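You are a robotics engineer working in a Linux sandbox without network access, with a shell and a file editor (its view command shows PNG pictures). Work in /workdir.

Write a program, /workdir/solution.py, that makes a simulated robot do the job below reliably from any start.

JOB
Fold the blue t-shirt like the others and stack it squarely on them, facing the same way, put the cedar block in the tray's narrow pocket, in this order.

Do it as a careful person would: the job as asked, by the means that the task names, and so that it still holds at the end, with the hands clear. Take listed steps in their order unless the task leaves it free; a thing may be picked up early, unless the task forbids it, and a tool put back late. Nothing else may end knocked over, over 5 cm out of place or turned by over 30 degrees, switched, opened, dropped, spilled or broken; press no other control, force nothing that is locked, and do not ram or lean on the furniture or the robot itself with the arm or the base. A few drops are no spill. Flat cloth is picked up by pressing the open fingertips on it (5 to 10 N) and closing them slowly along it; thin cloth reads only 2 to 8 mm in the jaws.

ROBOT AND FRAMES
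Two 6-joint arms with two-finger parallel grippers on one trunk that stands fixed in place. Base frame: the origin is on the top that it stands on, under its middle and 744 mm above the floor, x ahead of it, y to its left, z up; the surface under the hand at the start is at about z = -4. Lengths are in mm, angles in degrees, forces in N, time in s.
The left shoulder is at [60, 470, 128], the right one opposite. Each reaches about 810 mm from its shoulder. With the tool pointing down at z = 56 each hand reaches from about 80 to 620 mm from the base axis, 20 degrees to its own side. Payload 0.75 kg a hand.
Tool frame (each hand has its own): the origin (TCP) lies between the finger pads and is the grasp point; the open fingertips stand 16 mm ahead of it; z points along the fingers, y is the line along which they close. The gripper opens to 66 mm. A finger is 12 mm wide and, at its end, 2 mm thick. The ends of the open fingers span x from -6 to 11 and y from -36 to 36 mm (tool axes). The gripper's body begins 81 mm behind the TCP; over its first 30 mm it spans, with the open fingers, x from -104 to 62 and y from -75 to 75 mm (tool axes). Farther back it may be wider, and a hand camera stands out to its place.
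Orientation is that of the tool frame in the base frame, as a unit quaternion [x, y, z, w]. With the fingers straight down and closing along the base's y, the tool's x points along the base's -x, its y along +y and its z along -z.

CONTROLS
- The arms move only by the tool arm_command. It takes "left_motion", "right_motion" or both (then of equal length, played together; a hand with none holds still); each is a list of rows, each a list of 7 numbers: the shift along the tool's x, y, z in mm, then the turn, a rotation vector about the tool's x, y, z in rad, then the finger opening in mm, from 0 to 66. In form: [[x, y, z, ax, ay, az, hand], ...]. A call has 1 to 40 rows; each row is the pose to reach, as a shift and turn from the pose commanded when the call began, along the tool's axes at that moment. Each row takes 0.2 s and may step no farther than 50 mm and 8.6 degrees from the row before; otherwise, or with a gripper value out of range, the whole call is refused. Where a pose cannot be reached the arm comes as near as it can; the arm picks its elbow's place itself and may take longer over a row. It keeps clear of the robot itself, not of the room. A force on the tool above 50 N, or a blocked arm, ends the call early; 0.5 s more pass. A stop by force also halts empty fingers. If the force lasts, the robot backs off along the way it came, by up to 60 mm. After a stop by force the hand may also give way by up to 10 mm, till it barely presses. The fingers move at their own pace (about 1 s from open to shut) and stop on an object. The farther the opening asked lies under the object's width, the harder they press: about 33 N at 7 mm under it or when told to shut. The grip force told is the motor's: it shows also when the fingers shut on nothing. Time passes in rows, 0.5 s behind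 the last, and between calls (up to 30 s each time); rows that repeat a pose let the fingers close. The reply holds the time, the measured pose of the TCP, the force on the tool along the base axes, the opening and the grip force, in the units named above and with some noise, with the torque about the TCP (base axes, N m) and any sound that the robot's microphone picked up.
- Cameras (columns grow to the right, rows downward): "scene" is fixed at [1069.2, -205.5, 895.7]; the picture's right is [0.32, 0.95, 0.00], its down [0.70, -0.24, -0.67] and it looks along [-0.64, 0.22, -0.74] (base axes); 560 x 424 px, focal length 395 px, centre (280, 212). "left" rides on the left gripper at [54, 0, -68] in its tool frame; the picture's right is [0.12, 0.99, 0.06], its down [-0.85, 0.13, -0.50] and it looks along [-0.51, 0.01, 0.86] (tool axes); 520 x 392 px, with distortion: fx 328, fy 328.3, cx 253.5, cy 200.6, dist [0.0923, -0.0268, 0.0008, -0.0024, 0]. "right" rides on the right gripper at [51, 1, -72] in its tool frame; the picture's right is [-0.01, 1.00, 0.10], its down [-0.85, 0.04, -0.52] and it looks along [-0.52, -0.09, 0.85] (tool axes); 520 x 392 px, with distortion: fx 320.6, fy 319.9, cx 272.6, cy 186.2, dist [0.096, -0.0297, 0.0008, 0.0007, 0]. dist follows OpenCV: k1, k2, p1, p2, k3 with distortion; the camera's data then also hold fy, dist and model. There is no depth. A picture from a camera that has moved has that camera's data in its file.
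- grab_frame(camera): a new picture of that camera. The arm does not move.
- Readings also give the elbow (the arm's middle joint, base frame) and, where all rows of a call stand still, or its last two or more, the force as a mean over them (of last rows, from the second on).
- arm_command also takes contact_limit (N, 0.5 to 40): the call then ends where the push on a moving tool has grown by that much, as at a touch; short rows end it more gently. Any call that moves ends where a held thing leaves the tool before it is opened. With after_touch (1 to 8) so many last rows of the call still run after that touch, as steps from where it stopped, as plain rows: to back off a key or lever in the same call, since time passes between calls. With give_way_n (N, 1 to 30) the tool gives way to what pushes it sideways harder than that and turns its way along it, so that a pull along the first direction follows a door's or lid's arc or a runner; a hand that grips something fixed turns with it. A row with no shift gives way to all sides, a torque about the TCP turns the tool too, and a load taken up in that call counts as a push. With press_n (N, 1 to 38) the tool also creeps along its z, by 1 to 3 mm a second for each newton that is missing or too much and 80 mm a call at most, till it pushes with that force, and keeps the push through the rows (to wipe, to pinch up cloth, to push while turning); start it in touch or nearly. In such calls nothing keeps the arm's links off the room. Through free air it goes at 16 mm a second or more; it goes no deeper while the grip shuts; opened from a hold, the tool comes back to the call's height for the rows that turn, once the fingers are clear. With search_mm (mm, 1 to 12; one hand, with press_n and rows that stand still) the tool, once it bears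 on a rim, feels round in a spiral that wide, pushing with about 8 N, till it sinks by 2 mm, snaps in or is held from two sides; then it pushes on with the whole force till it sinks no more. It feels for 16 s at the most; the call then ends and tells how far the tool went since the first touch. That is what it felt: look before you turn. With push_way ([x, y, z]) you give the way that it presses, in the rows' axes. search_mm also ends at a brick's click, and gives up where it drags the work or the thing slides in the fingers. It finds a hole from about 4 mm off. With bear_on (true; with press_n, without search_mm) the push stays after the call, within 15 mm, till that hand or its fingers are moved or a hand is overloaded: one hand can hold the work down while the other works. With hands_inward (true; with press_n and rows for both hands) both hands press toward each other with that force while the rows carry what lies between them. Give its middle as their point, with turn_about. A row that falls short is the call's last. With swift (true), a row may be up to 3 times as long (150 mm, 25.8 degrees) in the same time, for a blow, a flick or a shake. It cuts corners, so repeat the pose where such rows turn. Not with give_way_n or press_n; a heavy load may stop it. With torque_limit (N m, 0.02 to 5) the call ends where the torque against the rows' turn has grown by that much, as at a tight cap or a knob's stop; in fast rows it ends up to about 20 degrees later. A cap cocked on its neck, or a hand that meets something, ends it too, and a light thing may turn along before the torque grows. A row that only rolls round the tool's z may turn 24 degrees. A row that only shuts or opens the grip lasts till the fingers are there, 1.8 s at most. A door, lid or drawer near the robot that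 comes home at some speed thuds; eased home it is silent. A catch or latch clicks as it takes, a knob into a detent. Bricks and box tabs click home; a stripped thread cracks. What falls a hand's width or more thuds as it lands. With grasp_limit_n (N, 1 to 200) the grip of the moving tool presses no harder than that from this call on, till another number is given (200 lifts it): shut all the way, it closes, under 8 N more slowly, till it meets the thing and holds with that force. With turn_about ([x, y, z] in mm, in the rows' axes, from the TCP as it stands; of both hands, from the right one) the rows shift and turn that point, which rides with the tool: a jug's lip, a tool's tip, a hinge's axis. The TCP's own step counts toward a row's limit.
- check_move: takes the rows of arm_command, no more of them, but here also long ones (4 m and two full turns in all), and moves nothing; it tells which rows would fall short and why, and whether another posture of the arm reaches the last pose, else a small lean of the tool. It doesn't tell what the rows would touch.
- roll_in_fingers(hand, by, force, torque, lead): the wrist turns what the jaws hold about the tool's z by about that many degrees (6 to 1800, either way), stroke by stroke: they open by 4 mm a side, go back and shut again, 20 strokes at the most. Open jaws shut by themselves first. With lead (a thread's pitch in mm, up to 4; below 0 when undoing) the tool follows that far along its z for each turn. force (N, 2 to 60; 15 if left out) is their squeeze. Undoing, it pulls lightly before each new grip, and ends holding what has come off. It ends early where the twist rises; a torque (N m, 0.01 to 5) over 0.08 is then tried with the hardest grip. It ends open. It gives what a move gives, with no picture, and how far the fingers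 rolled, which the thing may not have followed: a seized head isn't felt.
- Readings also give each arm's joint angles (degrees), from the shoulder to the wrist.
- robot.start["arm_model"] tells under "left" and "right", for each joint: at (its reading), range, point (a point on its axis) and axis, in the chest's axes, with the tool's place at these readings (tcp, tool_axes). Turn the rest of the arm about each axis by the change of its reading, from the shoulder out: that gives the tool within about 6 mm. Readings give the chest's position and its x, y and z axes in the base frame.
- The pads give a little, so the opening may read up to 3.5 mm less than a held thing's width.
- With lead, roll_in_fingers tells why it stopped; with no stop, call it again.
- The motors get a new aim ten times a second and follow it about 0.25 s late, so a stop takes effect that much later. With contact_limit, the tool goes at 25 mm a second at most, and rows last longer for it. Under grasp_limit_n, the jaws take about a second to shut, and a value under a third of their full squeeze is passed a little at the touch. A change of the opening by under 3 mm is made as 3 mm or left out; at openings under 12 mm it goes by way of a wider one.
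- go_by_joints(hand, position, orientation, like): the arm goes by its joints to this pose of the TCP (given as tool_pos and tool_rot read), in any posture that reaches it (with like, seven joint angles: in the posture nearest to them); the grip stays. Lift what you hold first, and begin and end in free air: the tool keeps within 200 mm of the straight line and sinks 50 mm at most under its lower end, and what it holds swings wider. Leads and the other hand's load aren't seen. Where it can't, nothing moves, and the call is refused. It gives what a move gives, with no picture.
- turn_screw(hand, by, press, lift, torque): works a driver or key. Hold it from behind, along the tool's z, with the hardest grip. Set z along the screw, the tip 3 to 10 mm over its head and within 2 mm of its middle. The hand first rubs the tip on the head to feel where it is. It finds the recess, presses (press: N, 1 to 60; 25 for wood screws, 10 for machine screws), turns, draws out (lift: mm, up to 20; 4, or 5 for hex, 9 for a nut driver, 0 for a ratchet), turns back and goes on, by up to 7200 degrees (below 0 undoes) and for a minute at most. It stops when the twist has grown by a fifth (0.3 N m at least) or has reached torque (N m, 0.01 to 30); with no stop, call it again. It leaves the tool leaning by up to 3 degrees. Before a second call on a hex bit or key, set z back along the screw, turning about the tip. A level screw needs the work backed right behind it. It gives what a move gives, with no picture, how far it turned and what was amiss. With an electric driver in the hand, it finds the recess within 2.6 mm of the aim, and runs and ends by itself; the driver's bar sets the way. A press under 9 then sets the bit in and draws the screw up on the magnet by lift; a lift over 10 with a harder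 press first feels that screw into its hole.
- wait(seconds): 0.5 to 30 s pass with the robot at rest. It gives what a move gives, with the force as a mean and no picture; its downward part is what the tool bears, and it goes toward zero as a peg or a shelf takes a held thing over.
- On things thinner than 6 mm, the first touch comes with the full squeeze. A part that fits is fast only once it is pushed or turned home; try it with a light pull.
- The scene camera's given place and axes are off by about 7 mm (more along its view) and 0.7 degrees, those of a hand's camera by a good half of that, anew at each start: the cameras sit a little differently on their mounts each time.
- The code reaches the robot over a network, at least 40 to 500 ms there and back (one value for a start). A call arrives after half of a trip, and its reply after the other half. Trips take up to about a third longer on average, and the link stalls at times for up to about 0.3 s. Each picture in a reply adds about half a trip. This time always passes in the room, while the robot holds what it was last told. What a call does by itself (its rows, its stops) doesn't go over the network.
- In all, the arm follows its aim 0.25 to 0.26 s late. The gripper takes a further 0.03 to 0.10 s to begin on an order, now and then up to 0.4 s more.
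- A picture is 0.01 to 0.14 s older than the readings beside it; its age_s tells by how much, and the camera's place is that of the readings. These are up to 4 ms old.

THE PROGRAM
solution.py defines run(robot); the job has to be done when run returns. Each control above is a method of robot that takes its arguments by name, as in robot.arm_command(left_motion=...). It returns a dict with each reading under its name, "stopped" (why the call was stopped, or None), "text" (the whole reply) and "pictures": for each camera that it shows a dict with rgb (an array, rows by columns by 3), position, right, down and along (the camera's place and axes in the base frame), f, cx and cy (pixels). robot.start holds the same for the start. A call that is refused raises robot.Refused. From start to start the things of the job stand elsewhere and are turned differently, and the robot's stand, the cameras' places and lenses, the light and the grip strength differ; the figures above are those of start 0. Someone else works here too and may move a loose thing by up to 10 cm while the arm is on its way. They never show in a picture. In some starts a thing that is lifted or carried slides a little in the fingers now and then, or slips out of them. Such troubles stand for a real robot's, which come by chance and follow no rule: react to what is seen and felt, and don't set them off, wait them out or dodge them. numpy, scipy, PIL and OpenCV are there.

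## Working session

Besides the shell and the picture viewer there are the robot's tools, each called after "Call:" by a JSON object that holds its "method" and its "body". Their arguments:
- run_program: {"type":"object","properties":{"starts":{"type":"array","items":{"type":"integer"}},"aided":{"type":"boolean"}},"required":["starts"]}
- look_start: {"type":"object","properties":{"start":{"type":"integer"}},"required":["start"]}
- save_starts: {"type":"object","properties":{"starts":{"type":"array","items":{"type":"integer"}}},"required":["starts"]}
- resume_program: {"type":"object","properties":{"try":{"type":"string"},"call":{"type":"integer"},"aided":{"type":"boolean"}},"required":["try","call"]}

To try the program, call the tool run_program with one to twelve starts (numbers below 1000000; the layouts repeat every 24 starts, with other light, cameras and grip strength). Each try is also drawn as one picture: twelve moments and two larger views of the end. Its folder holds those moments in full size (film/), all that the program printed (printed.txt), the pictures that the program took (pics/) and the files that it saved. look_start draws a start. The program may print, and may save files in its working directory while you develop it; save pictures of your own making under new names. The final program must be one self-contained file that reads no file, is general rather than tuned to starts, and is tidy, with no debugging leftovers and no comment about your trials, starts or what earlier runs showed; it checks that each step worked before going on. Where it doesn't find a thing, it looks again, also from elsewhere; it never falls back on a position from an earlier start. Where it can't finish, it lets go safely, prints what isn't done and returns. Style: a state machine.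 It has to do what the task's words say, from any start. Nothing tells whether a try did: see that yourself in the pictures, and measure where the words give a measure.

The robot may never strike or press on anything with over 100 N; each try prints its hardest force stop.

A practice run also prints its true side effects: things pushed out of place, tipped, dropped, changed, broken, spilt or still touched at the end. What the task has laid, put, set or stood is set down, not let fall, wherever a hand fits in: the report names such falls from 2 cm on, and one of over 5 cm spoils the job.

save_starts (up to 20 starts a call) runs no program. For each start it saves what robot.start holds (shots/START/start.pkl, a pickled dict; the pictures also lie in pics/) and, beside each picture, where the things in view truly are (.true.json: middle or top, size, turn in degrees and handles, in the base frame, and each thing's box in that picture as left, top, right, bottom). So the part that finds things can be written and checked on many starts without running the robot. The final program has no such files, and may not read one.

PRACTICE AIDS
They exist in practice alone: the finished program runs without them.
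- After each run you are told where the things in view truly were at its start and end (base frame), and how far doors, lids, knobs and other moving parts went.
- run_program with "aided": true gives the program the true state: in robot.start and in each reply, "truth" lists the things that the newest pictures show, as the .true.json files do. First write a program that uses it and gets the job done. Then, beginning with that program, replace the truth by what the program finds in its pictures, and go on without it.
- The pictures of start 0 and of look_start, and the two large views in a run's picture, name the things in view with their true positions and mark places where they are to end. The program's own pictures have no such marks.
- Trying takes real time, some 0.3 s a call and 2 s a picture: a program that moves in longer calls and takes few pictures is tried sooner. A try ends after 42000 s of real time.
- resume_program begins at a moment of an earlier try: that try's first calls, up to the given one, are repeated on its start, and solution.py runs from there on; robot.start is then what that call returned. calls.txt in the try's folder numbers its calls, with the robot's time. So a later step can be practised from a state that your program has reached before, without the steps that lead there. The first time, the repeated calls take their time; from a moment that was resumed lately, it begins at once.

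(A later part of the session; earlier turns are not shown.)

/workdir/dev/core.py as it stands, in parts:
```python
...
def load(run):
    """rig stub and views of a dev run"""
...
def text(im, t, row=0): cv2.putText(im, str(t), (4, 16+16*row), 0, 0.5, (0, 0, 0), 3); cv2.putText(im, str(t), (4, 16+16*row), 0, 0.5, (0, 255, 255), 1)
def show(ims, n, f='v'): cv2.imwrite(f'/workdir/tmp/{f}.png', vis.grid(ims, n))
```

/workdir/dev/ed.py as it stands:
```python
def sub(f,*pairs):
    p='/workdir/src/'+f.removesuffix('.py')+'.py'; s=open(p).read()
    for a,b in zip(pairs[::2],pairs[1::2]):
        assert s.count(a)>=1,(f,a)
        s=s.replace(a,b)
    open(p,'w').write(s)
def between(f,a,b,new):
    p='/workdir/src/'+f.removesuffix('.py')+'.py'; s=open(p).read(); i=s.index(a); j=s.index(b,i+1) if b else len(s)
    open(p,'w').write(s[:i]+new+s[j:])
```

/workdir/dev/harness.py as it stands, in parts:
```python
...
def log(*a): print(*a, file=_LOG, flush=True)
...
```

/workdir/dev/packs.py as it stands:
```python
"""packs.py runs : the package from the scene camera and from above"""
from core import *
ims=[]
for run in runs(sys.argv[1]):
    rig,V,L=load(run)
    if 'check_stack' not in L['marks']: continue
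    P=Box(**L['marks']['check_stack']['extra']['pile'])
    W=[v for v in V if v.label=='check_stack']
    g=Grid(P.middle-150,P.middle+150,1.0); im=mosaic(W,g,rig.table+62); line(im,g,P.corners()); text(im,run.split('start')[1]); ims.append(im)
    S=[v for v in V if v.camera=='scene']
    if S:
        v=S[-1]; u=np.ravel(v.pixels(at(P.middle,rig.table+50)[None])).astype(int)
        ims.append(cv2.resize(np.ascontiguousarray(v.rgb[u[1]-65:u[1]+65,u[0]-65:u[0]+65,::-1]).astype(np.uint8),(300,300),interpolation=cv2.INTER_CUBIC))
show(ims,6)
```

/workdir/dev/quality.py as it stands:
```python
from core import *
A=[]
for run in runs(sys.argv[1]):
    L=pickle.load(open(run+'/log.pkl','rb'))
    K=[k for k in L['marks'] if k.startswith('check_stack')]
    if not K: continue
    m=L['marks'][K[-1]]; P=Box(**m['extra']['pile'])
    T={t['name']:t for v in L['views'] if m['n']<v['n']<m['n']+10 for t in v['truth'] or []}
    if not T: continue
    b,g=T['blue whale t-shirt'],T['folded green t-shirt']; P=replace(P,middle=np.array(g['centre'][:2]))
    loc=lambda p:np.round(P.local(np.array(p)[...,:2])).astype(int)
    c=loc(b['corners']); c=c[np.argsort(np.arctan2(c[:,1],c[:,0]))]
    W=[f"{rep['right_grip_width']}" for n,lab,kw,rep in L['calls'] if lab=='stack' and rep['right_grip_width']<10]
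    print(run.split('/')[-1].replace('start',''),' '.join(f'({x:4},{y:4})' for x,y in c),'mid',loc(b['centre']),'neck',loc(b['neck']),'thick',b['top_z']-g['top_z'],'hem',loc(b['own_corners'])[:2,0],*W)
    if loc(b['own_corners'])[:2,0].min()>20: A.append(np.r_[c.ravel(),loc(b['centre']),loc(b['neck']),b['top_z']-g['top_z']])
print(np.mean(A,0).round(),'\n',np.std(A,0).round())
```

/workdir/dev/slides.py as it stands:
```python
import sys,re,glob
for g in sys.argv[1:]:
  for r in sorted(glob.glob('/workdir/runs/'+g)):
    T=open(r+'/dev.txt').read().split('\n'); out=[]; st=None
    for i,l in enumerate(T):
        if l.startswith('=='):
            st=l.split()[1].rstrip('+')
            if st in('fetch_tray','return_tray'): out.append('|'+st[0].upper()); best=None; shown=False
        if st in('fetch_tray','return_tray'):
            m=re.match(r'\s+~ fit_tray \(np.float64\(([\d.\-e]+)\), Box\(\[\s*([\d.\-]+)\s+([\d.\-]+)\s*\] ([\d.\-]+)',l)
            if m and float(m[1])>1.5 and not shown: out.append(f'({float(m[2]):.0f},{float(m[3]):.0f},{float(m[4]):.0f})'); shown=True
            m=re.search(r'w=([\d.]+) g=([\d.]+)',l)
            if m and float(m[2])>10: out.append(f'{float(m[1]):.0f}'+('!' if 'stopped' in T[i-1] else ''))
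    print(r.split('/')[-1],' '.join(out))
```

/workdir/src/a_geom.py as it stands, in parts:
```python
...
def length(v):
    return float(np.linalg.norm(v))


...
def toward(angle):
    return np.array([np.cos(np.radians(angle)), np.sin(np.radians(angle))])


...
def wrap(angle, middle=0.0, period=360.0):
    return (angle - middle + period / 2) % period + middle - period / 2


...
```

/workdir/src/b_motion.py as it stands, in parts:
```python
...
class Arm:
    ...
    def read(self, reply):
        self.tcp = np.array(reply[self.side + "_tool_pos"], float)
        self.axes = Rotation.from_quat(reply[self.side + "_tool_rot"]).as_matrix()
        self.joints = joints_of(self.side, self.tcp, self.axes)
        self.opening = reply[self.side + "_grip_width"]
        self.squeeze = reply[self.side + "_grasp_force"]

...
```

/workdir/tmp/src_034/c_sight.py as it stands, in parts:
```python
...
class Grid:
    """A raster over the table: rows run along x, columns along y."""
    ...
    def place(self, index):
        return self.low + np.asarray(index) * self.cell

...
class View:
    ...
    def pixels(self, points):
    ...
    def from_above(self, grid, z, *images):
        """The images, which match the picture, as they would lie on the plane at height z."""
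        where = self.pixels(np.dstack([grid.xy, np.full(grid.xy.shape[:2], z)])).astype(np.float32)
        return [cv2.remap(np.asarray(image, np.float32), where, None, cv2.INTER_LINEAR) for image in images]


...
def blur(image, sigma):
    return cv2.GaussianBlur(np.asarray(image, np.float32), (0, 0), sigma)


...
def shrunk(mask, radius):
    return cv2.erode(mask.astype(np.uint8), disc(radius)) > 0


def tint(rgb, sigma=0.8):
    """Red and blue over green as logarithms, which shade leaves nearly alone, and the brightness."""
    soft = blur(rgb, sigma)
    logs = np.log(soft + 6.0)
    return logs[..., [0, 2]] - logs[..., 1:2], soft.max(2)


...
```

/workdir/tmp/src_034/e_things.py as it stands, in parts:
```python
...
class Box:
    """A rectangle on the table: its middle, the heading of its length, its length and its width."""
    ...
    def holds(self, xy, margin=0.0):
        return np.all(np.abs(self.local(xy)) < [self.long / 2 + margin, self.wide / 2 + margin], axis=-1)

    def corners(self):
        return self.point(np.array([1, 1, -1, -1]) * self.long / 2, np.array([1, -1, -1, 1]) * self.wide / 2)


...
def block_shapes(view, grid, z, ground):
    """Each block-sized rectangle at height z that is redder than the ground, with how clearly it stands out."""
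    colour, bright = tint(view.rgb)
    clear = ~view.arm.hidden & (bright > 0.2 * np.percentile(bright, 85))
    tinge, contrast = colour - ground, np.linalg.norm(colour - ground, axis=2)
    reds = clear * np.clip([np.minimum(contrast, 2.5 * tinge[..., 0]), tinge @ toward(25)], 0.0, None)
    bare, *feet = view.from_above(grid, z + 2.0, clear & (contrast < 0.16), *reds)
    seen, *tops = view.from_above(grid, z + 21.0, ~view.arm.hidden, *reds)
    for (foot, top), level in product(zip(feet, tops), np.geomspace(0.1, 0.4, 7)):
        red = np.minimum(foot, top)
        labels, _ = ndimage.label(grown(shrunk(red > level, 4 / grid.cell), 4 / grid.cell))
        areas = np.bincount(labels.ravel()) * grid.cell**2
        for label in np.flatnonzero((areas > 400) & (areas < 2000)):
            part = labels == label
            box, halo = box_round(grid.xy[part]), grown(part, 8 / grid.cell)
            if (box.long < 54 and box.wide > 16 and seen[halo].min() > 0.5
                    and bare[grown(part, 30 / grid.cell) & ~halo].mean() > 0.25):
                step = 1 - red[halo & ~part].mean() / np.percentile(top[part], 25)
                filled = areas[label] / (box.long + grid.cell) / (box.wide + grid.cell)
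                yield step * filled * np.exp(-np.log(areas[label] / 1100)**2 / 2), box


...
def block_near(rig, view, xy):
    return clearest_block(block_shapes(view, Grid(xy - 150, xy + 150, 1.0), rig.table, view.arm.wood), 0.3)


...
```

```bash
cd /workdir; python3 dev/quality.py '041*'; python3 dev/slides.py '041*'; for r in runs/041*; do echo -n "$(basename $r) "; grep "^==" $r/dev.txt | awk '{print $2}' | grep -v "inspect" | tr '\n' ' '; echo; done; grep "~ find_block\|~ block_near\|==" runs/041_start142/dev.txt | cut -c1-100 | uniq -c| head -40;  python3 dev/packs.py '041*'
```

```text
041_120 (-104, -76) (  90, -89) (  92,  96) ( -96,  72) mid [-8  3] neck [103   6] thick 32.0 hem [94 83] 3.8 3.6
041_126 (-117, -75) (  81, -94) ( 104,  85) (-110,  87) mid [-14   2] neck [91  1] thick 32.0 hem [98 85] 4.5 4.3
041_129 (-112, -77) (  81, -96) (  98,  88) (-103,  92) mid [-10   2] neck [104  -5] thick 30.0 hem [90 88] 5.1 4.5
041_131 (-102, -69) (  83, -92) ( 105,  91) (-103,  86) mid [-5  5] neck [106   8] thick 32.0 hem [101  96] 4.3 4.2
041_132 (-112, -83) (  85, -96) (  90,  89) (-107,  93) mid [-14   0] neck [98 -1] thick 36.0 hem [80 82] 4.8 4.4
041_133 (-102, -72) (  83, -89) ( 110,  84) (-108,  83) mid [-5  5] neck [104  21] thick 35.0 hem [98 91] 6.1 3.7
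041_135 (-108, -69) (  79, -99) ( 121,  85) ( -91,  85) mid [2 4] neck [109   4] thick 27.0 hem [118  92] 5.1 4.8
041_137 (-119, -77) (  84, -92) (  85,  98) (-116,  67) mid [-11   3] neck [101  13] thick 30.0 hem [86 82] 4.8 4.6
041_139 (-108, -72) (  87, -91) (  80,  97) (-110,  89) mid [-17   8] neck [100   4] thick 39.0 hem [67 64] 4.8 4.1
041_140 (-114, -82) (  83, -99) ( 103,  87) (-104,  85) mid [-8 -1] neck [100  -2] thick 26.0 hem [101  90] 3.6 3.5
041_141 (-114, -65) (  78,-103) (  92,  91) (-110,  72) mid [-10  -1] neck [101   2] thick 38.0 hem [85 75] 4.0 3.6
[-110.  -74.   83.  -95.   98.   90. -105.   83.   -9.    3.  102.    5.   32.] 
 [ 6.  5.  3.  4. 11.  5.  7.  8.  5.  3.  4.  7.  4.]
041_start120 |F (566,-342,23) 5 5 |F (343,-246,88) |R (343,-244,88) 5 5 |R (568,-338,26)
041_start126 |F (504,-222,17) 5 15 8 5 |F (334,-246,89) |R (334,-245,89) 5 14 5 |R (504,-209,19)
041_start129 |F (368,-334,2) 5 24 18 15 11 9 7 5 |F (335,-241,88) |R (334,-242,88) 5 23 18 16 13 11 10 9 8 7 6 5 |R (377,-318,3)
041_start131 |F (377,-460,-32) 5 27 16 11 7 5 |F (339,-244,88) |R (339,-244,88) 5 20 15 12 10 7 6 5 |R (393,-454,-32)
041_start132 |F (576,-386,-1) 4 7 5 |F (337,-242,89) |R (336,-242,89) 4 4 |R (582,-379,0)
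041_start133 |F (579,-385,-20) 4 18 12 8 5 |F (351,-242,86) |R (347,-246,87) 4 20 14 10 7 4 |R (588,-368,-19)
041_start135 |F (472,-435,-2) 5 11 7 5 |F (339,-244,89) |R (338,-245,89) 5 8 5 |R (475,-428,-1)
041_start137 |F (411,-435,-13) 5 19 11 7 5 |F (336,-242,90) |R (336,-242,90) 5 16 12 9 7 6 |R (424,-410,-8) 5 6 |R (421,-412,-8)
041_start139 |F (406,-428,23) 5 5 |F (337,-241,88) |R (337,-240,88) 5 13 10 7 5 |R (409,-413,27)
041_start140 |F (429,-400,12) 5 8 5 |F (335,-239,89) |R (335,-237,90) 5 8 5 |R (434,-392,13)
041_start141 |F (462,-444,0) 5 12 5 |F (335,-244,89) |R (335,-244,89) 5 10 5 |R (466,-442,0)
041_start142 
041_start120 gauge survey park_block draw_out spread lay_flat halve fetch_tray fetch_tray+ stack smooth check_stack return_tray return_tray+ place_block end 
041_start126 gauge survey park_block draw_out spread lay_flat halve fetch_tray fetch_tray+ stack smooth check_stack return_tray return_tray+ place_block end 
041_start129 gauge survey park_block draw_out spread lay_flat halve fetch_tray fetch_tray+ stack smooth check_stack return_tray return_tray+ place_block place_block+ end 
041_start131 gauge survey park_block draw_out draw_out+ spread lay_flat halve fetch_tray fetch_tray+ stack smooth check_stack return_tray return_tray+ place_block end 
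041_start132 gauge survey park_block draw_out spread lay_flat halve fetch_tray fetch_tray+ stack smooth check_stack return_tray return_tray+ place_block end 
041_start133 gauge survey park_block park_block+ draw_out spread lay_flat halve fetch_tray fetch_tray+ stack smooth check_stack return_tray return_tray+ place_block end 
041_start135 gauge survey park_block draw_out spread lay_flat halve fetch_tray fetch_tray+ stack smooth check_stack return_tray return_tray+ place_block end 
041_start137 gauge survey park_block draw_out spread lay_flat halve fetch_tray fetch_tray+ stack smooth check_stack return_tray return_tray+ return_tray++ place_block end 
041_start139 gauge survey park_block draw_out spread lay_flat halve fetch_tray fetch_tray+ stack smooth check_stack return_tray return_tray+ place_block end 
041_start140 gauge survey park_block draw_out spread lay_flat halve fetch_tray fetch_tray+ stack smooth check_stack return_tray return_tray+ place_block end 
041_start141 gauge survey park_block draw_out spread lay_flat halve fetch_tray fetch_tray+ stack smooth check_stack return_tray return_tray+ place_block end 
041_start142 gauge survey park_block park_block+ park_block++ park_block+++ park_block++++ park_block+++++ end 
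      1 == gauge 0
      1 == survey 44
      1 == park_block 54
      1     ~ find_block TROUBLE the cedar block is not in sight
      1     ~ find_block Box([244.4 480.1] 147.5° 40x30)
      1     ~ block_near Box([239.9 481. ] 58.0° 33x29)
      1     ~ block_near TROUBLE the cedar block is not in sight
      1 == park_block+ 69
      1     ~ find_block TROUBLE the cedar block is not in sight
      1     ~ find_block Box([244.4 479.7] 148.0° 40x30)
      1     ~ block_near Box([239.5 481.2] 57.5° 34x28)
      1     ~ block_near TROUBLE the cedar block is not in sight
      1 == park_block++ 84
      4     ~ find_block TROUBLE the cedar block is not in sight
      1     ~ find_block Box([244.  480.4] 149.0° 41x32)
      1     ~ block_near Box([239.  481.4] 59.0° 33x27)
      1     ~ block_near TROUBLE the cedar block is not in sight
      1 == park_block+++ 108
      6     ~ find_block TROUBLE the cedar block is not in sight
      1     ~ find_block Box([244.3 480.2] 148.0° 41x32)
      1     ~ block_near Box([239.5 481.2] 56.3° 34x29)
      1     ~ block_near TROUBLE the cedar block is not in sight
      1 == park_block++++ 138
      8     ~ find_block TROUBLE the cedar block is not in sight
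      1 == park_block+++++ 163
      8     ~ find_block TROUBLE the cedar block is not in sight
      1 == end 188
```

View /workdir/tmp/v.png

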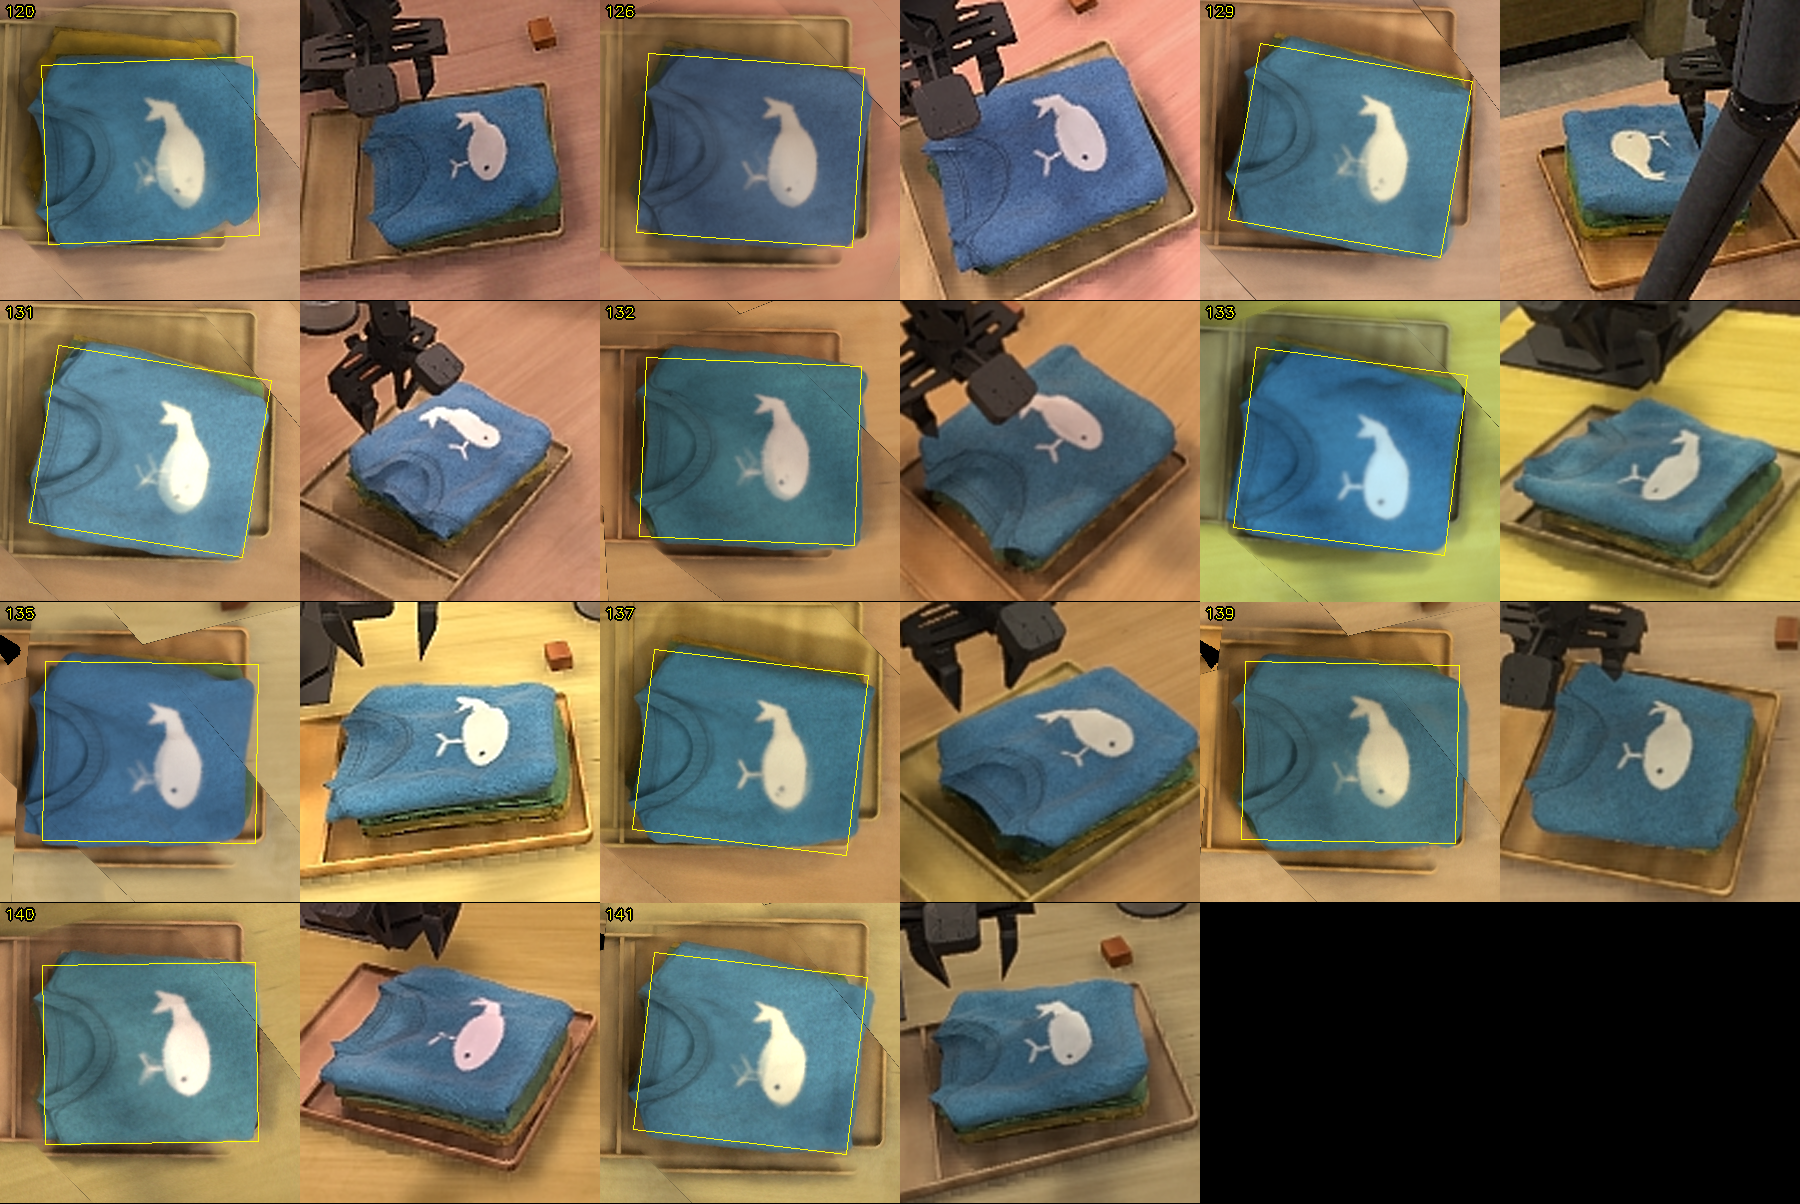

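```bash
cd /workdir; cat dev/blocks.py dev/searches.py; grep "~ find_block\|~ block_near\|== p" runs/041_start133/dev.txt | cut -c1-100 | uniq -c| head -12; python3 - <<'E'
import sys; sys.path.insert(0,'/workdir/dev')
from core import *
rig,V,L=load('runs/041_start142'); ims=[]
for v in [v for v in V if v.label=='park_block' and v.camera=='left']:
    im=np.ascontiguousarray(v.rgb[...,::-1].astype(np.uint8)); text(im,v.n); ims.append(im)
    c,b=tint(v.rgb); t=c-v.arm.wood
    ims.append(np.clip(np.dstack([t[...,1],0*b,t[...,0]])*300+128,0,255).astype(np.uint8))
print(v.arm.wood)
show(ims,4)
E
```

```text
"""close views of the block against the truth"""
from core import *
F='/workdir/tmp/blockviews.pkl'
if len(sys.argv)>1:
    D=[]
    for run in runs(sys.argv[1]):
        rig,V,L=load(run)
        for v in V:
            t=v.truth.get('cedar block')
            if t and v.state in('park_block','place_block') and v.position[2]<260 and t['centre'][2]<rig.table+14: D.append((run.split('/')[-1],v.n,rig.table,v,t))
    pickle.dump(D,open(F,'wb'))
D=pickle.load(open(F,'rb')); E=[]
for name,n,table,v,t in D:
    rig=types.SimpleNamespace(table=table); xy=np.array(t['centre'][:2])
    try: b=block_near(rig,v,xy)
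    except Trouble: print(name,n,'none'); continue
    e=[length(b.middle-xy),wrap(b.angle-t['yaw'],0,180),b.long-t['size'][0],b.wide-t['size'][1]]; E.append(e)
    if e[0]>12 or abs(e[1])>12 or abs(e[2])>6 or abs(e[3])>6: print(name,n,np.array(e))
print(len(E),np.mean(E,0),np.std(E,0))
"""search views of the block: best true and best false score"""
from core import *
F='/workdir/tmp/searchviews.pkl'
if len(sys.argv)>1:
    D=[]
    for run in runs(sys.argv[1]):
        rig,V,L=load(run); W=[v for v in V if v.label=='park_block' and v.position[2]>280]
        T=[v.truth['cedar block'] for v in V if v.label=='park_block' and 'cedar block' in v.truth]
        if W and T: D.append((run.split('/')[-1],rig.table,W,T[0]))
    pickle.dump(D,open(F,'wb'))
grid = Grid((-100, -750), (750, 750), 2.0)
for name,table,W,t in pickle.load(open(F,'rb')):
    S=[(s,length(b.middle-t['centre'][:2])) for v in W for s,b in block_shapes(v,grid,table,v.arm.wood)]
    print(f"{name[4:].replace('start','')}:{len(W)} {max([s for s,d in S if d<35],default=0):.2f}/{max([s for s,d in S if d>=35],default=0):.2f}",end=' | ')
      1 == park_block 54
      1     ~ find_block Box([342.6 418.9] 56.3° 41x30)
      1     ~ block_near Box([343. 418.] 54.5° 41x30)
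      1     ~ block_near Box([342.8 418.3] 53.1° 41x31)
      1     ~ block_near TROUBLE the cedar block is not in sight
      1 == park_block+ 69
      1     ~ find_block Box([312. 498.] 45.0° 40x31)
      1     ~ block_near Box([313.3 497.1] 50.2° 41x31)
      1     ~ block_near Box([313.6 497.2] 50.2° 41x30)
      1     ~ block_near Box([313.2 496.6] 49.1° 41x31)
      1     ~ block_near Box([134.8 -85.8] 4.4° 40x29)
      1 == place_block 262
[ 0.4 -0.5]
```

View /workdir/tmp/v.png

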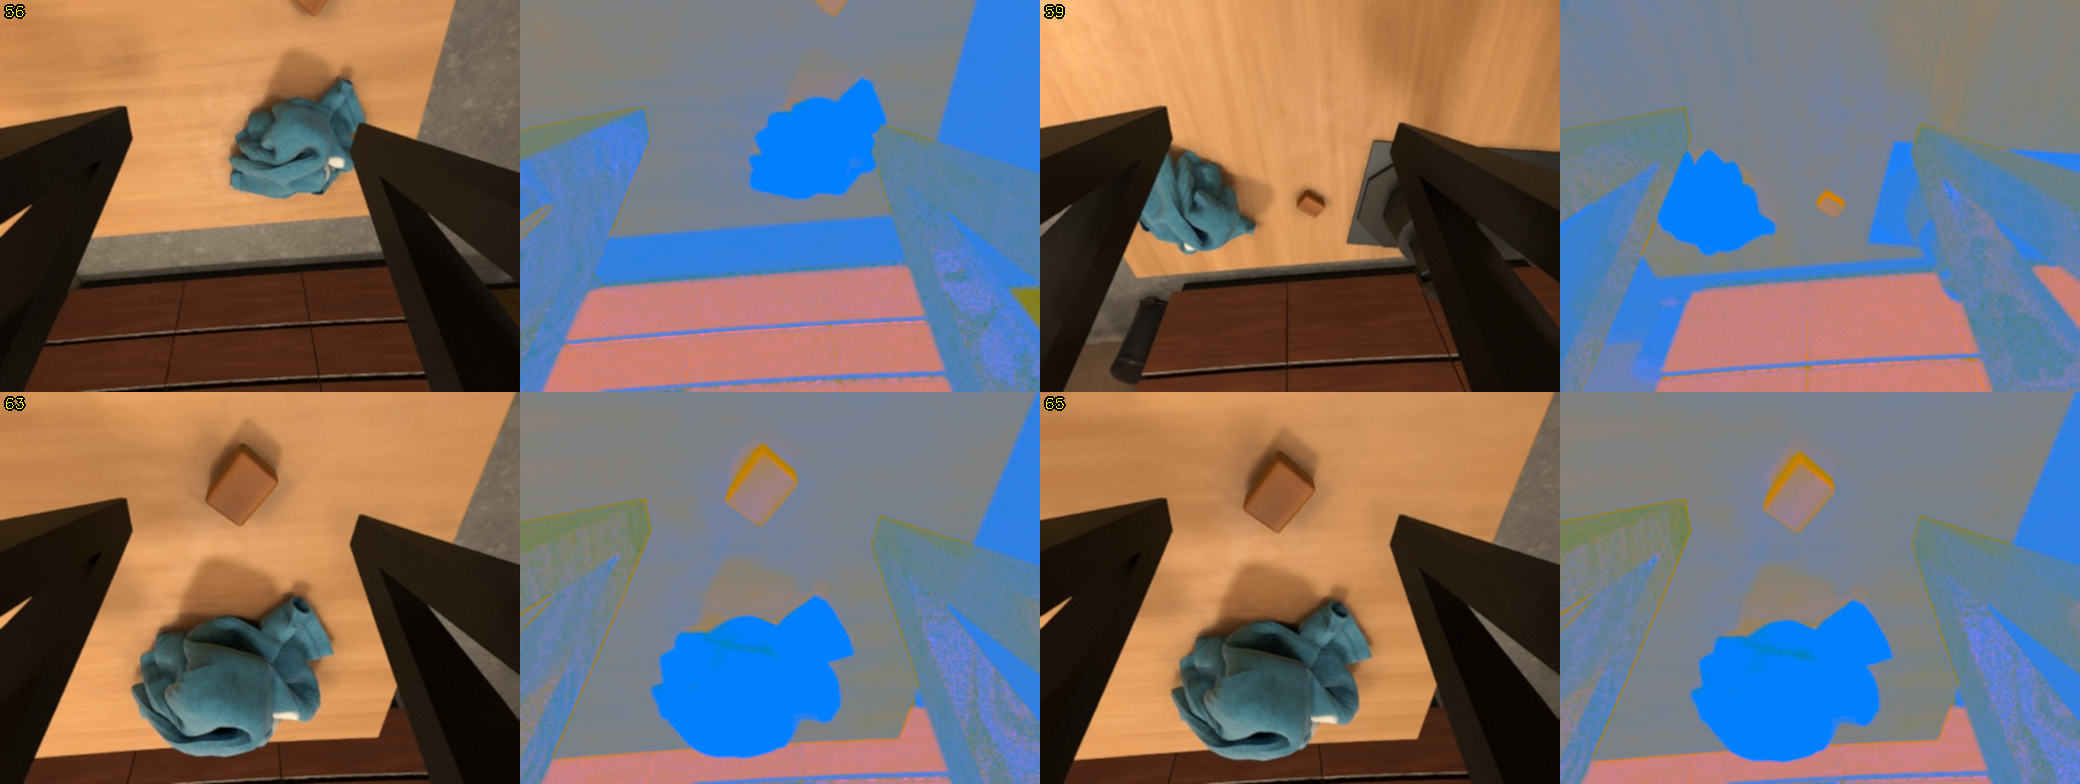

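```bash
cd /workdir; (timeout 560 python3 dev/blocks.py '020*,028*,033*,034*,041*' > tmp/b0.txt 2>&1 &  timeout 560 python3 dev/searches.py '020*,028*,033*,034*,041*' > tmp/s0.txt 2>&1; wait); cat tmp/b0.txt tmp/s0.txt
```

```text
4:2 0.64/0.00 | 5:2 0.83/0.34 | 6:2 0.83/0.00 | 7:2 0.73/0.00 | 8:8 0.50/0.45 | 10:6 0.63/0.41 | 11:2 0.79/0.52 | 14:2 0.78/0.29 | 18:2 0.63/0.00 | 21:2 0.88/0.00 | 23:6 0.67/0.35 | 24:2 0.78/0.42 | 0:2 0.77/0.23 | 1:2 0.78/0.00 | 2:2 0.81/0.00 | 3:4 0.79/0.26 | 5:2 0.82/0.26 | 6:2 0.83/0.00 | 7:2 0.70/0.00 | 8:8 0.48/0.42 | 10:6 0.62/0.41 | 11:2 0.80/0.51 | 21:2 0.87/0.00 | 23:6 0.64/0.35 | 0:2 0.78/0.22 | 6:2 0.83/0.00 | 9:2 0.80/0.00 | 11:2 0.80/0.49 | 12:2 0.77/0.14 | 13:2 0.69/0.39 | 15:4 0.64/0.00 | 16:4 0.80/0.25 | 17:2 0.73/0.18 | 19:4 0.73/0.30 | 20:4 0.84/0.41 | 22:4 0.82/0.00 | 97:2 0.77/0.00 | 98:2 0.70/0.00 | 99:4 0.79/0.28 | 100:2 0.79/0.00 | 101:2 0.78/0.00 | 103:2 0.80/0.32 | 104:2 0.80/0.34 | 106:6 0.70/0.31 | 110:2 0.78/0.13 | 114:2 0.82/0.00 | 117:2 0.87/0.32 | 119:6 0.61/0.38 | 120:2 0.80/0.00 | 126:8 0.50/0.39 | 129:2 0.64/0.17 | 131:2 0.76/0.00 | 132:2 0.78/0.27 | 133:2 0.80/0.00 | 135:2 0.75/0.15 | 137:2 0.77/0.00 | 139:4 0.74/0.15 | 140:4 0.87/0.02 | 141:2 0.86/0.00 | 142:4 0.77/0.00 | 
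```

```bash
cd /workdir; free -g; ls -la tmp/*views.pkl; cat tmp/b0.txt; time timeout 560 python3 dev/blocks.py '028*,033*,034*,041*'
```

```text
               total        used        free      shared  buff/cache   available
Mem:               3           0           3           0           0           3
Swap:              0           0           0
-rw-r--r-- 1 agent agent 1069205060 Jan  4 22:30 tmp/blockviews.pkl
-rw-r--r-- 1 agent agent  470060860 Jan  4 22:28 tmp/searchviews.pkl
028_start2 60 [16.2  1.7 -1.3  0.4]
028_start2 62 [16.3  1.2 -0.7  0.9]
028_start2 65 [15.8  1.7 -0.7 -1.9]
028_start7 239 none
028_start8 81 [ 8.8 -8.   8.   8. ]
033_start6 69 none
033_start12 228 [ 4.9  0.1 -0.8 -6.1]
033_start12 240 none
033_start13 65 none
033_start16 242 none
033_start19 68 [  5.9 -64.2  -1.4  -6.6]
034_start98 60 [15.3  2.7 -0.3  1.1]
034_start98 62 [15.3  1.7 -0.1  0.8]
034_start98 65 [16.   1.7 -0.1 -1.1]
034_start99 243 none
034_start103 239 [ 6.7 -1.   5.  11. ]
034_start110 262 none
034_start114 281 [13.3 -0.6  1.2  2. ]
041_start126 69 [ 8.7 -1.   0.4 10. ]
041_start126 71 [ 9.  89.5  1.2 10.3]
041_start129 256 [32.7 -0.5 -0.3  0.1]
041_start133 65 none
041_start133 277 none
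041_start142 63 [ 8.2 89.4 -7.8 -1.5]
041_start142 65 none
041_start142 78 [ 8.8 89.2 -7.6 -3.8]
041_start142 80 none
041_start142 102 [ 9.5 89.  -7.6 -4.6]
041_start142 104 none
041_start142 132 [ 8.6 89.  -7.4 -2.5]
041_start142 134 none
344 [4.3 1.  0.  0.3] [ 3.4 11.3  1.4  1.6]
real	0m52.146s
user	0m47.899s
sys	0m2.932s
```

```bash
cd /workdir/dev; python3 - <<'E'
from ed import *
sub('e_things','''    clear = ~view.arm.hidden & (bright > 0.2 * np.percentile(bright, 85))
    tinge, contrast = colour - ground, np.linalg.norm(colour - ground, axis=2)
    reds = clear * np.clip([np.minimum(contrast, 2.5 * tinge[..., 0]), tinge @ toward(25)], 0.0, None)
''','''    dark = np.log(np.percentile(bright, 85) / (bright + 1.0))
    clear = ~view.arm.hidden & (dark < 1.6)
    tinge, contrast = colour - ground, np.linalg.norm(colour - ground, axis=2)
    rosy = tinge @ toward(25)
    reds = clear * np.clip([np.minimum(contrast, 2.5 * tinge[..., 0]), rosy, np.minimum(rosy + 0.3 * dark, 4 * rosy)], 0, None)
''')
E
cd ..; timeout 560 python3 dev/blocks.py;  timeout 560 python3 dev/searches.py
```

```text
028_start2 60 [16.2  1.7 -1.3  0.4]
028_start2 62 [16.3  1.2 -0.7  0.9]
028_start2 65 [15.8  1.7 -0.7 -1.9]
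028_start7 239 none
028_start8 81 [ 8.8 -8.   7.   7. ]
033_start6 69 none
033_start12 228 [ 4.9  0.1 -0.8 -6.1]
033_start12 240 none
033_start13 65 none
033_start16 242 none
033_start19 68 [  5.9 -64.2  -1.4  -6.6]
034_start98 60 [15.3  2.7 -0.3  1.1]
034_start98 62 [15.3  1.7 -0.1  0.8]
034_start98 65 [16.   1.7 -0.1 -1.1]
034_start99 243 none
034_start103 239 [ 6.7 -1.   5.  11. ]
034_start110 262 none
034_start114 281 [13.3 -0.6  1.2  2. ]
041_start126 69 [ 8.7 -1.   0.4 10. ]
041_start126 71 [ 9.  89.5  1.2 10.3]
041_start129 256 [32.7 -0.5 -0.3  0.1]
041_start133 65 none
041_start133 277 none
348 [ 4.3 -0.   0.   0.2] [3.3 6.  1.3 1.7]
4:2 0.64/0.37 | 5:2 0.83/0.34 | 6:2 0.83/0.00 | 7:2 0.73/0.00 | 8:8 0.50/0.49 | 10:6 0.63/0.44 | 11:2 0.79/0.52 | 14:2 0.78/0.29 | 18:2 0.63/0.00 | 21:2 0.88/0.04 | 23:6 0.67/0.43 | 24:2 0.78/0.52 | 0:2 0.77/0.45 | 1:2 0.78/0.21 | 2:2 0.81/0.00 | 3:4 0.79/0.28 | 5:2 0.82/0.26 | 6:2 0.83/0.00 | 7:2 0.71/0.00 | 8:8 0.48/0.46 | 10:6 0.62/0.42 | 11:2 0.80/0.51 | 21:2 0.87/0.04 | 23:6 0.64/0.45 | 0:2 0.78/0.32 | 6:2 0.83/0.00 | 9:2 0.80/0.00 | 11:2 0.80/0.49 | 12:2 0.77/0.14 | 13:2 0.69/0.39 | 15:4 0.64/0.00 | 16:4 0.80/0.25 | 17:2 0.73/0.18 | 19:4 0.73/0.30 | 20:4 0.84/0.41 | 22:4 0.82/0.00 | 97:2 0.77/0.00 | 98:2 0.70/0.00 | 99:4 0.79/0.58 | 100:2 0.79/0.26 | 101:2 0.78/0.31 | 103:2 0.80/0.32 | 104:2 0.80/0.34 | 106:6 0.70/0.45 | 110:2 0.78/0.13 | 114:2 0.82/0.36 | 117:2 0.87/0.33 | 119:6 0.61/0.38 | 120:2 0.80/0.09 | 126:8 0.50/0.39 | 129:2 0.64/0.17 | 131:2 0.76/0.00 | 132:2 0.78/0.28 | 133:2 0.80/0.00 | 135:2 0.75/0.20 | 137:2 0.77/0.00 | 139:4 0.74/0.33 | 140:4 0.87/0.32 | 141:2 0.86/0.27 | 142:4 0.77/0.13 | 
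```

```bash
cd /workdir; python3 - <<'E'
import sys; sys.path.insert(0,'/workdir/dev')
from core import *
D=pickle.load(open('/workdir/tmp/blockviews.pkl','rb')); ims=[]
W={('028_start7',239),('028_start8',81),('033_start6',69),('033_start12',240),('033_start13',65),('033_start16',242),('033_start19',68),('034_start99',243),('034_start103',239),('034_start110',262),('041_start126',69),('041_start133',277)}
for name,n,table,v,t in D:
    if (name,n) not in W: continue
    im=np.ascontiguousarray(v.rgb[...,::-1].astype(np.uint8)); text(im,f'{name} {n}')
    try:
        b=block_near(types.SimpleNamespace(table=table),v,np.array(t['centre'][:2])); cv2.polylines(im,[v.pixels(np.c_[b.corners(),[table+22]*4]).astype(np.int32)],True,(0,255,0))
    except Trouble: pass
    ims.append(cv2.resize(im,None,fx=.75,fy=.75))
show(ims,4)
E
```

```text
(no output)
```

View /workdir/tmp/v.png

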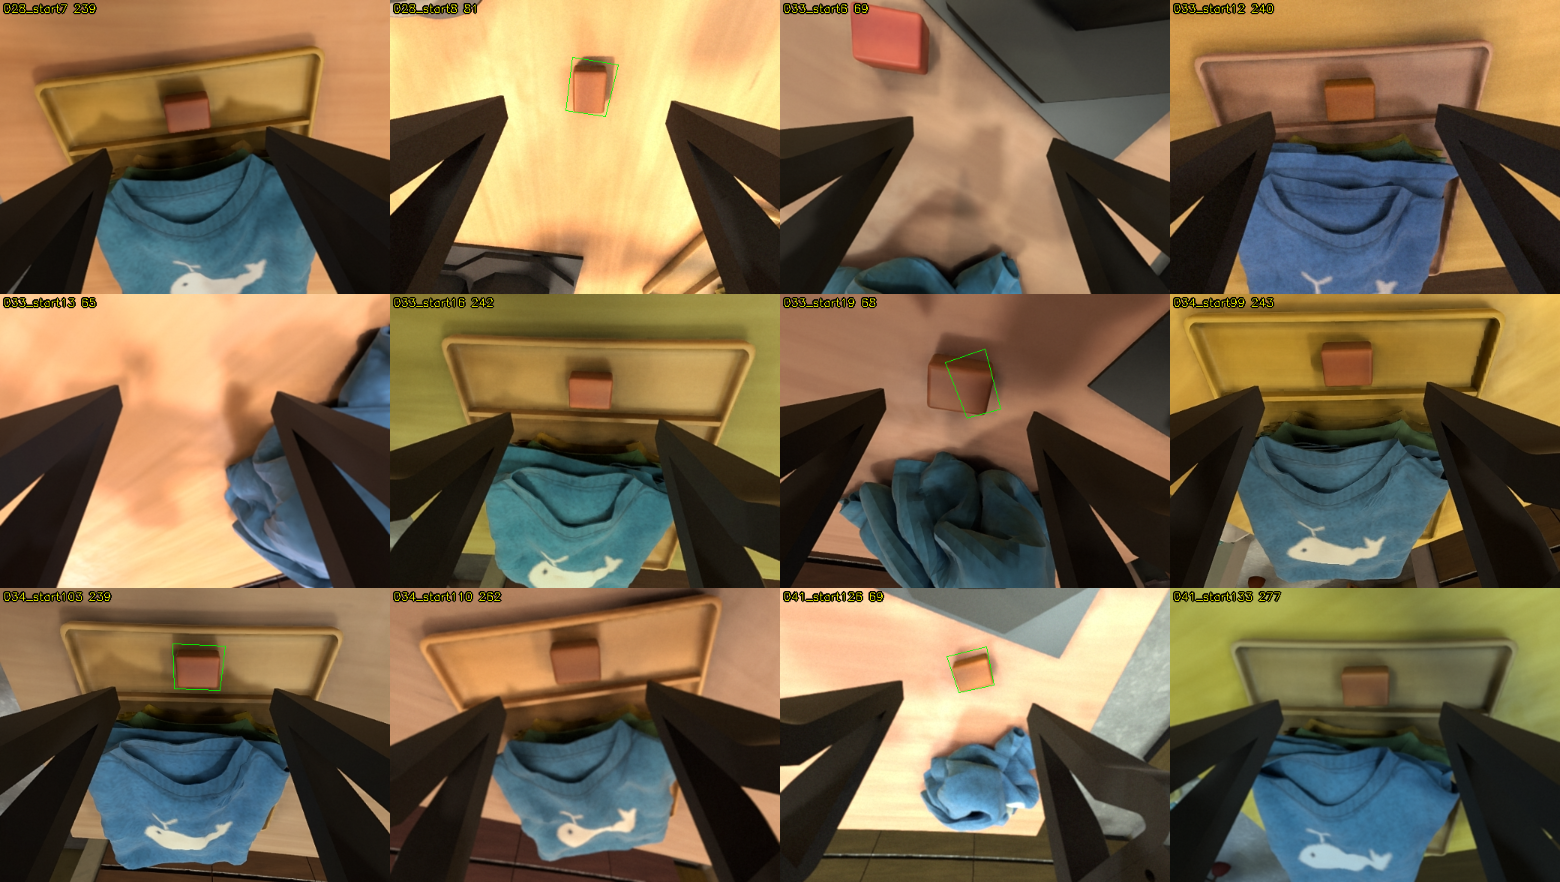

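```bash
cd /workdir; cat > dev/edgeblock.py <<'E'
BLOCK_LONG, BLOCK_WIDE, BLOCK_HIGH = 41.0, 30.0, 22.0
def block_shapes(view, grid, z, ground):
    """Rectangles of the size of the block's top, scored by four sharp edges and a reddish inside on bare ground."""
    colour, bright = tint(view.rgb)
    tinge, clear = colour - ground, ~view.arm.hidden & (bright > 0.15 * np.percentile(bright, 85))
    shades, red, bare, seen = view.from_above(grid, z + BLOCK_HIGH, np.log(view.rgb + 12.0),
                                              np.where(clear, np.clip(tinge @ toward(15) / P[0] + P[1], -1, 1), -1),
                                              clear & (np.linalg.norm(tinge, axis=2) < 0.2), ~view.arm.hidden)
    likely = (blur(red, 6 / grid.cell).clip(0.0) * (blur(bare, 30 / grid.cell) / 0.3).clip(0.0, 1.0)
              * shrunk(seen > 0.99, 24 / grid.cell))
    patch = Grid((-30, -30), (31, 31), grid.cell).xy
    for angle in np.arange(0.0, 180.0, 4 * grid.cell):
        edges = []
        for way, out, half in zip((0, 90, 180, 270), (BLOCK_LONG / 2, BLOCK_WIDE / 2) * 2, (BLOCK_WIDE / 2, BLOCK_LONG / 2) * 2):
            across = (patch @ toward(angle + way) - out) / (P[2] + 0.4 * grid.cell)
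            step = across * np.exp(-across**2 / 2) * (np.abs(patch @ toward(angle + way + 90)) < half)
            edges.append(np.tanh(np.linalg.norm(cv2.filter2D(shades, -1, (step - np.abs(step) * step.sum() / np.abs(step).sum()) / np.abs(step).sum()), axis=2) / P[3]))
        scores = likely * np.prod(edges, axis=0)**0.25
        best = np.unravel_index(scores.argmax(), scores.shape)
        yield scores[best], Box(grid.place(best), angle, BLOCK_LONG, BLOCK_WIDE), scores
E
cat > dev/edgetest.py <<'E'
from core import *
import time
exec(open('/workdir/dev/edgeblock.py').read()); P=eval(sys.argv[2]); cv2.setNumThreads(1)
t0=time.time()
if sys.argv[1]=='s':
    grid = Grid((-100, -750), (750, 750), 3.0); R=[]
    for name,table,W,t in pickle.load(open('/workdir/tmp/searchviews.pkl','rb')):
        if name.startswith('020') and name[-2:] not in ('t4','14','18','24'): continue
        near=np.linalg.norm(grid.xy-t['centre'][:2],axis=2)
        S=np.max([np.max([s for _,_,s in block_shapes(v,grid,table,v.arm.wood)],0) for v in W],0)
        a,b=S[near<25].max(),S[near>50].max(); R.append((a,b))
        print(f"{name[9:]}:{a:.2f}/{b:.2f}",*([grid.xy[near>50][S[near>50].argmax()]] if b>.6*a else []),end=' | ')
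    print('\n',np.percentile(R,[0,10,50,90,100],axis=0).T*100)
else:
    E=[]; R=[]
    for name,n,table,v,t in pickle.load(open('/workdir/tmp/blockviews.pkl','rb')):
        xy=np.array(t['centre'][:2]); grid=Grid(xy-90,xy+90,1.0); ground=v.arm.wood
        if xy[1]<-180:
            table+=5; c=v.from_above(grid,table,tint(v.rgb)[0])[0]; ground=np.median(c[Box(xy,t['yaw'],150,50).holds(grid.xy)],0)
        A=list(block_shapes(v,grid,table,ground)); s,b,_=max(A,key=lambda a:a[0]); S=np.max([a[2] for a in A],0)
        f=S[np.linalg.norm(grid.xy-xy,axis=2)>55].max()
        e=[length(b.middle-xy),wrap(b.angle-t['yaw'],0,180)]; E.append(e); R.append((s,f))
        if e[0]>12 or abs(e[1])>8 or s<.45 or f>.3: print(name,n,np.array(e),f'{s:.2f}/{f:.2f}')
    print(len(E),np.mean(E,0),np.std(E,0),'\n',np.percentile(R,[0,2,10,50,90,100],axis=0).T*100)
print(time.time()-t0)
E
(timeout 570 python3 dev/edgetest.py s '[0.15,0.4,1.2,0.25]' > tmp/s1.txt 2>&1 & timeout 570 python3 dev/edgetest.py b '[0.15,0.4,1.2,0.25]' > tmp/b1.txt 2>&1; wait); cat tmp/s1.txt tmp/b1.txt
```

```text
4:0.75/0.50 [746. 135.] | 14:0.49/0.36 [ 389. -546.] | 18:0.54/0.34 [ 194. -552.] | 24:0.58/0.50 [ 518. -450.] | 0:0.57/0.53 [ 551. -453.] | 1:0.53/0.28 | 2:0.74/0.23 | 3:0.73/0.48 [ 473. -438.] | 5:0.80/0.38 | 6:0.55/0.53 [749. 534.] | 7:0.77/0.22 | 8:0.70/0.79 [ 293. -606.] | 10:0.60/0.57 [ 314. -297.] | 11:0.60/0.49 [ 464. -375.] | 21:0.80/0.21 | 23:0.62/0.56 [ 167. -375.] | 0:0.53/0.53 [ 449. -294.] | 6:0.55/0.54 [746. 540.] | 9:0.76/0.38 | 11:0.58/0.47 [ 461. -375.] | 12:0.69/0.67 [ 500. -291.] | 13:0.56/0.63 [ 530. -276.] | 15:0.52/0.30 | 16:0.69/0.68 [ 311. -267.] | 17:0.74/0.53 [ 746. -573.] | 19:0.70/0.44 [749. 312.] | 20:0.68/0.91 [ 443. -654.] | 22:0.81/0.44 | 97:0.70/0.48 [ 290. -396.] | 98:0.91/0.41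 | 99:0.82/0.87 [ 434. -651.] | 100:0.66/0.48 [ 287. -384.] | 101:0.67/0.61 [ 434. -519.] | 103:0.63/0.26 | 104:0.64/0.57 [746. 519.] | 106:0.72/0.80 [ 398. -660.] | 110:0.79/0.51 [ 746. -552.] | 114:0.45/0.46 [ 281. -642.] | 117:0.63/0.63 [ 377. -345.] | 119:0.67/0.58 [ 749. -216.] | 120:0.62/0.20 | 126:0.69/0.62 [314. 642.] | 129:0.65/0.37 | 131:0.63/0.42 [ 749. -579.] | 132:0.57/0.64 [ 500. -318.] | 133:0.57/0.50 [ 464. -444.] | 135:0.50/0.65 [ 395. -339.] | 137:0.83/0.28 | 139:0.73/0.88 [ 410. -669.] | 140:0.64/0.81 [ 443. -654.] | 141:0.73/0.57 [ 377. -345.] | 142:0.80/0.62 [ 413. -642.] | 
 [[45.1 52.9 66.2 80.3 90.6]
 [20.1 28.  50.7 77.8 90.8]]
206.94362497329712
028_start2 60 [19.7  5. ] 0.72/0.17
028_start2 62 [19.7  5. ] 0.71/0.19
028_start2 65 [17.7  1. ] 0.61/0.13
028_start3 233 [ 6.7 -2. ] 0.67/0.30
028_start7 65 [  8.1 -14. ] 0.59/0.44
028_start7 239 [ 5.4 -7. ] 0.71/0.38
028_start8 74 [ 30. -26.] 0.81/0.00
028_start8 81 [ 9.2 -2. ] 0.78/0.33
033_start6 69 [15.5 59. ] 0.67/0.20
033_start13 60 [11.4  2. ] 0.57/0.40
033_start13 62 [11.4  2. ] 0.56/0.40
033_start13 65 [97.1 68. ] 0.21/0.21
033_start15 68 [19.4 76. ] 0.52/0.07
033_start15 75 [8.1 8. ] 0.37/0.16
033_start15 230 [2.2 0. ] 0.42/0.11
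033_start15 232 [2.2 0. ] 0.43/0.12
033_start15 235 [  4.2 -12. ] 0.58/0.09
033_start16 230 [6.7 4. ] 0.44/0.10
033_start16 242 [  9.5 -11. ] 0.62/0.08
033_start17 65 [  4.1 -12. ] 0.73/0.25
033_start19 68 [  4.5 -89. ] 0.67/0.51
034_start98 60 [17.9  5. ] 0.86/0.06
034_start98 62 [17.9  5. ] 0.86/0.06
034_start98 65 [18.4  5. ] 0.68/0.35
034_start98 242 [5.8 9. ] 0.71/0.22
034_start100 72 [2.8 1. ] 0.66/0.41
034_start101 60 [3.6 1. ] 0.54/0.35
034_start101 62 [3.6 1. ] 0.54/0.35
034_start103 239 [  7.6 -11. ] 0.63/0.21
034_start104 72 [ 8.5 -2. ] 0.70/0.40
034_start106 66 [1. 0.] 0.71/0.38
034_start106 68 [1.4 0. ] 0.70/0.42
034_start106 107 [1.4 0. ] 0.70/0.44
034_start106 109 [1.4 0. ] 0.70/0.43
034_start114 65 [7.8 2. ] 0.42/0.12
034_start114 72 [12.4  4. ] 0.42/0.24
034_start114 269 [6.1 0. ] 0.42/0.17
034_start114 271 [ 7.1 -4. ] 0.42/0.18
034_start114 281 [  2. -25.] 0.60/0.21
034_start119 66 [3.6 3. ] 0.59/0.38
034_start119 68 [3.6 3. ] 0.58/0.32
041_start126 69 [ 4.1 -3. ] 0.72/0.33
041_start126 71 [5.1 1. ] 0.74/0.33
041_start126 90 [6.1 1. ] 0.77/0.48
041_start126 268 [3.6 2. ] 0.66/0.35
041_start129 256 [32.2 -5. ] 0.63/0.25
041_start133 65 [ 59.1 -54. ] 0.17/0.17
041_start139 68 [  4.5 -85. ] 0.68/0.24
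357 [ 5.  -0.5] [ 6.9 10.1] 
 [[16.9 42.5 56.1 68.2 81.5 88.1]
 [ 0.   6.2  9.  15.1 27.2 50.6]]
298.6775712966919
```

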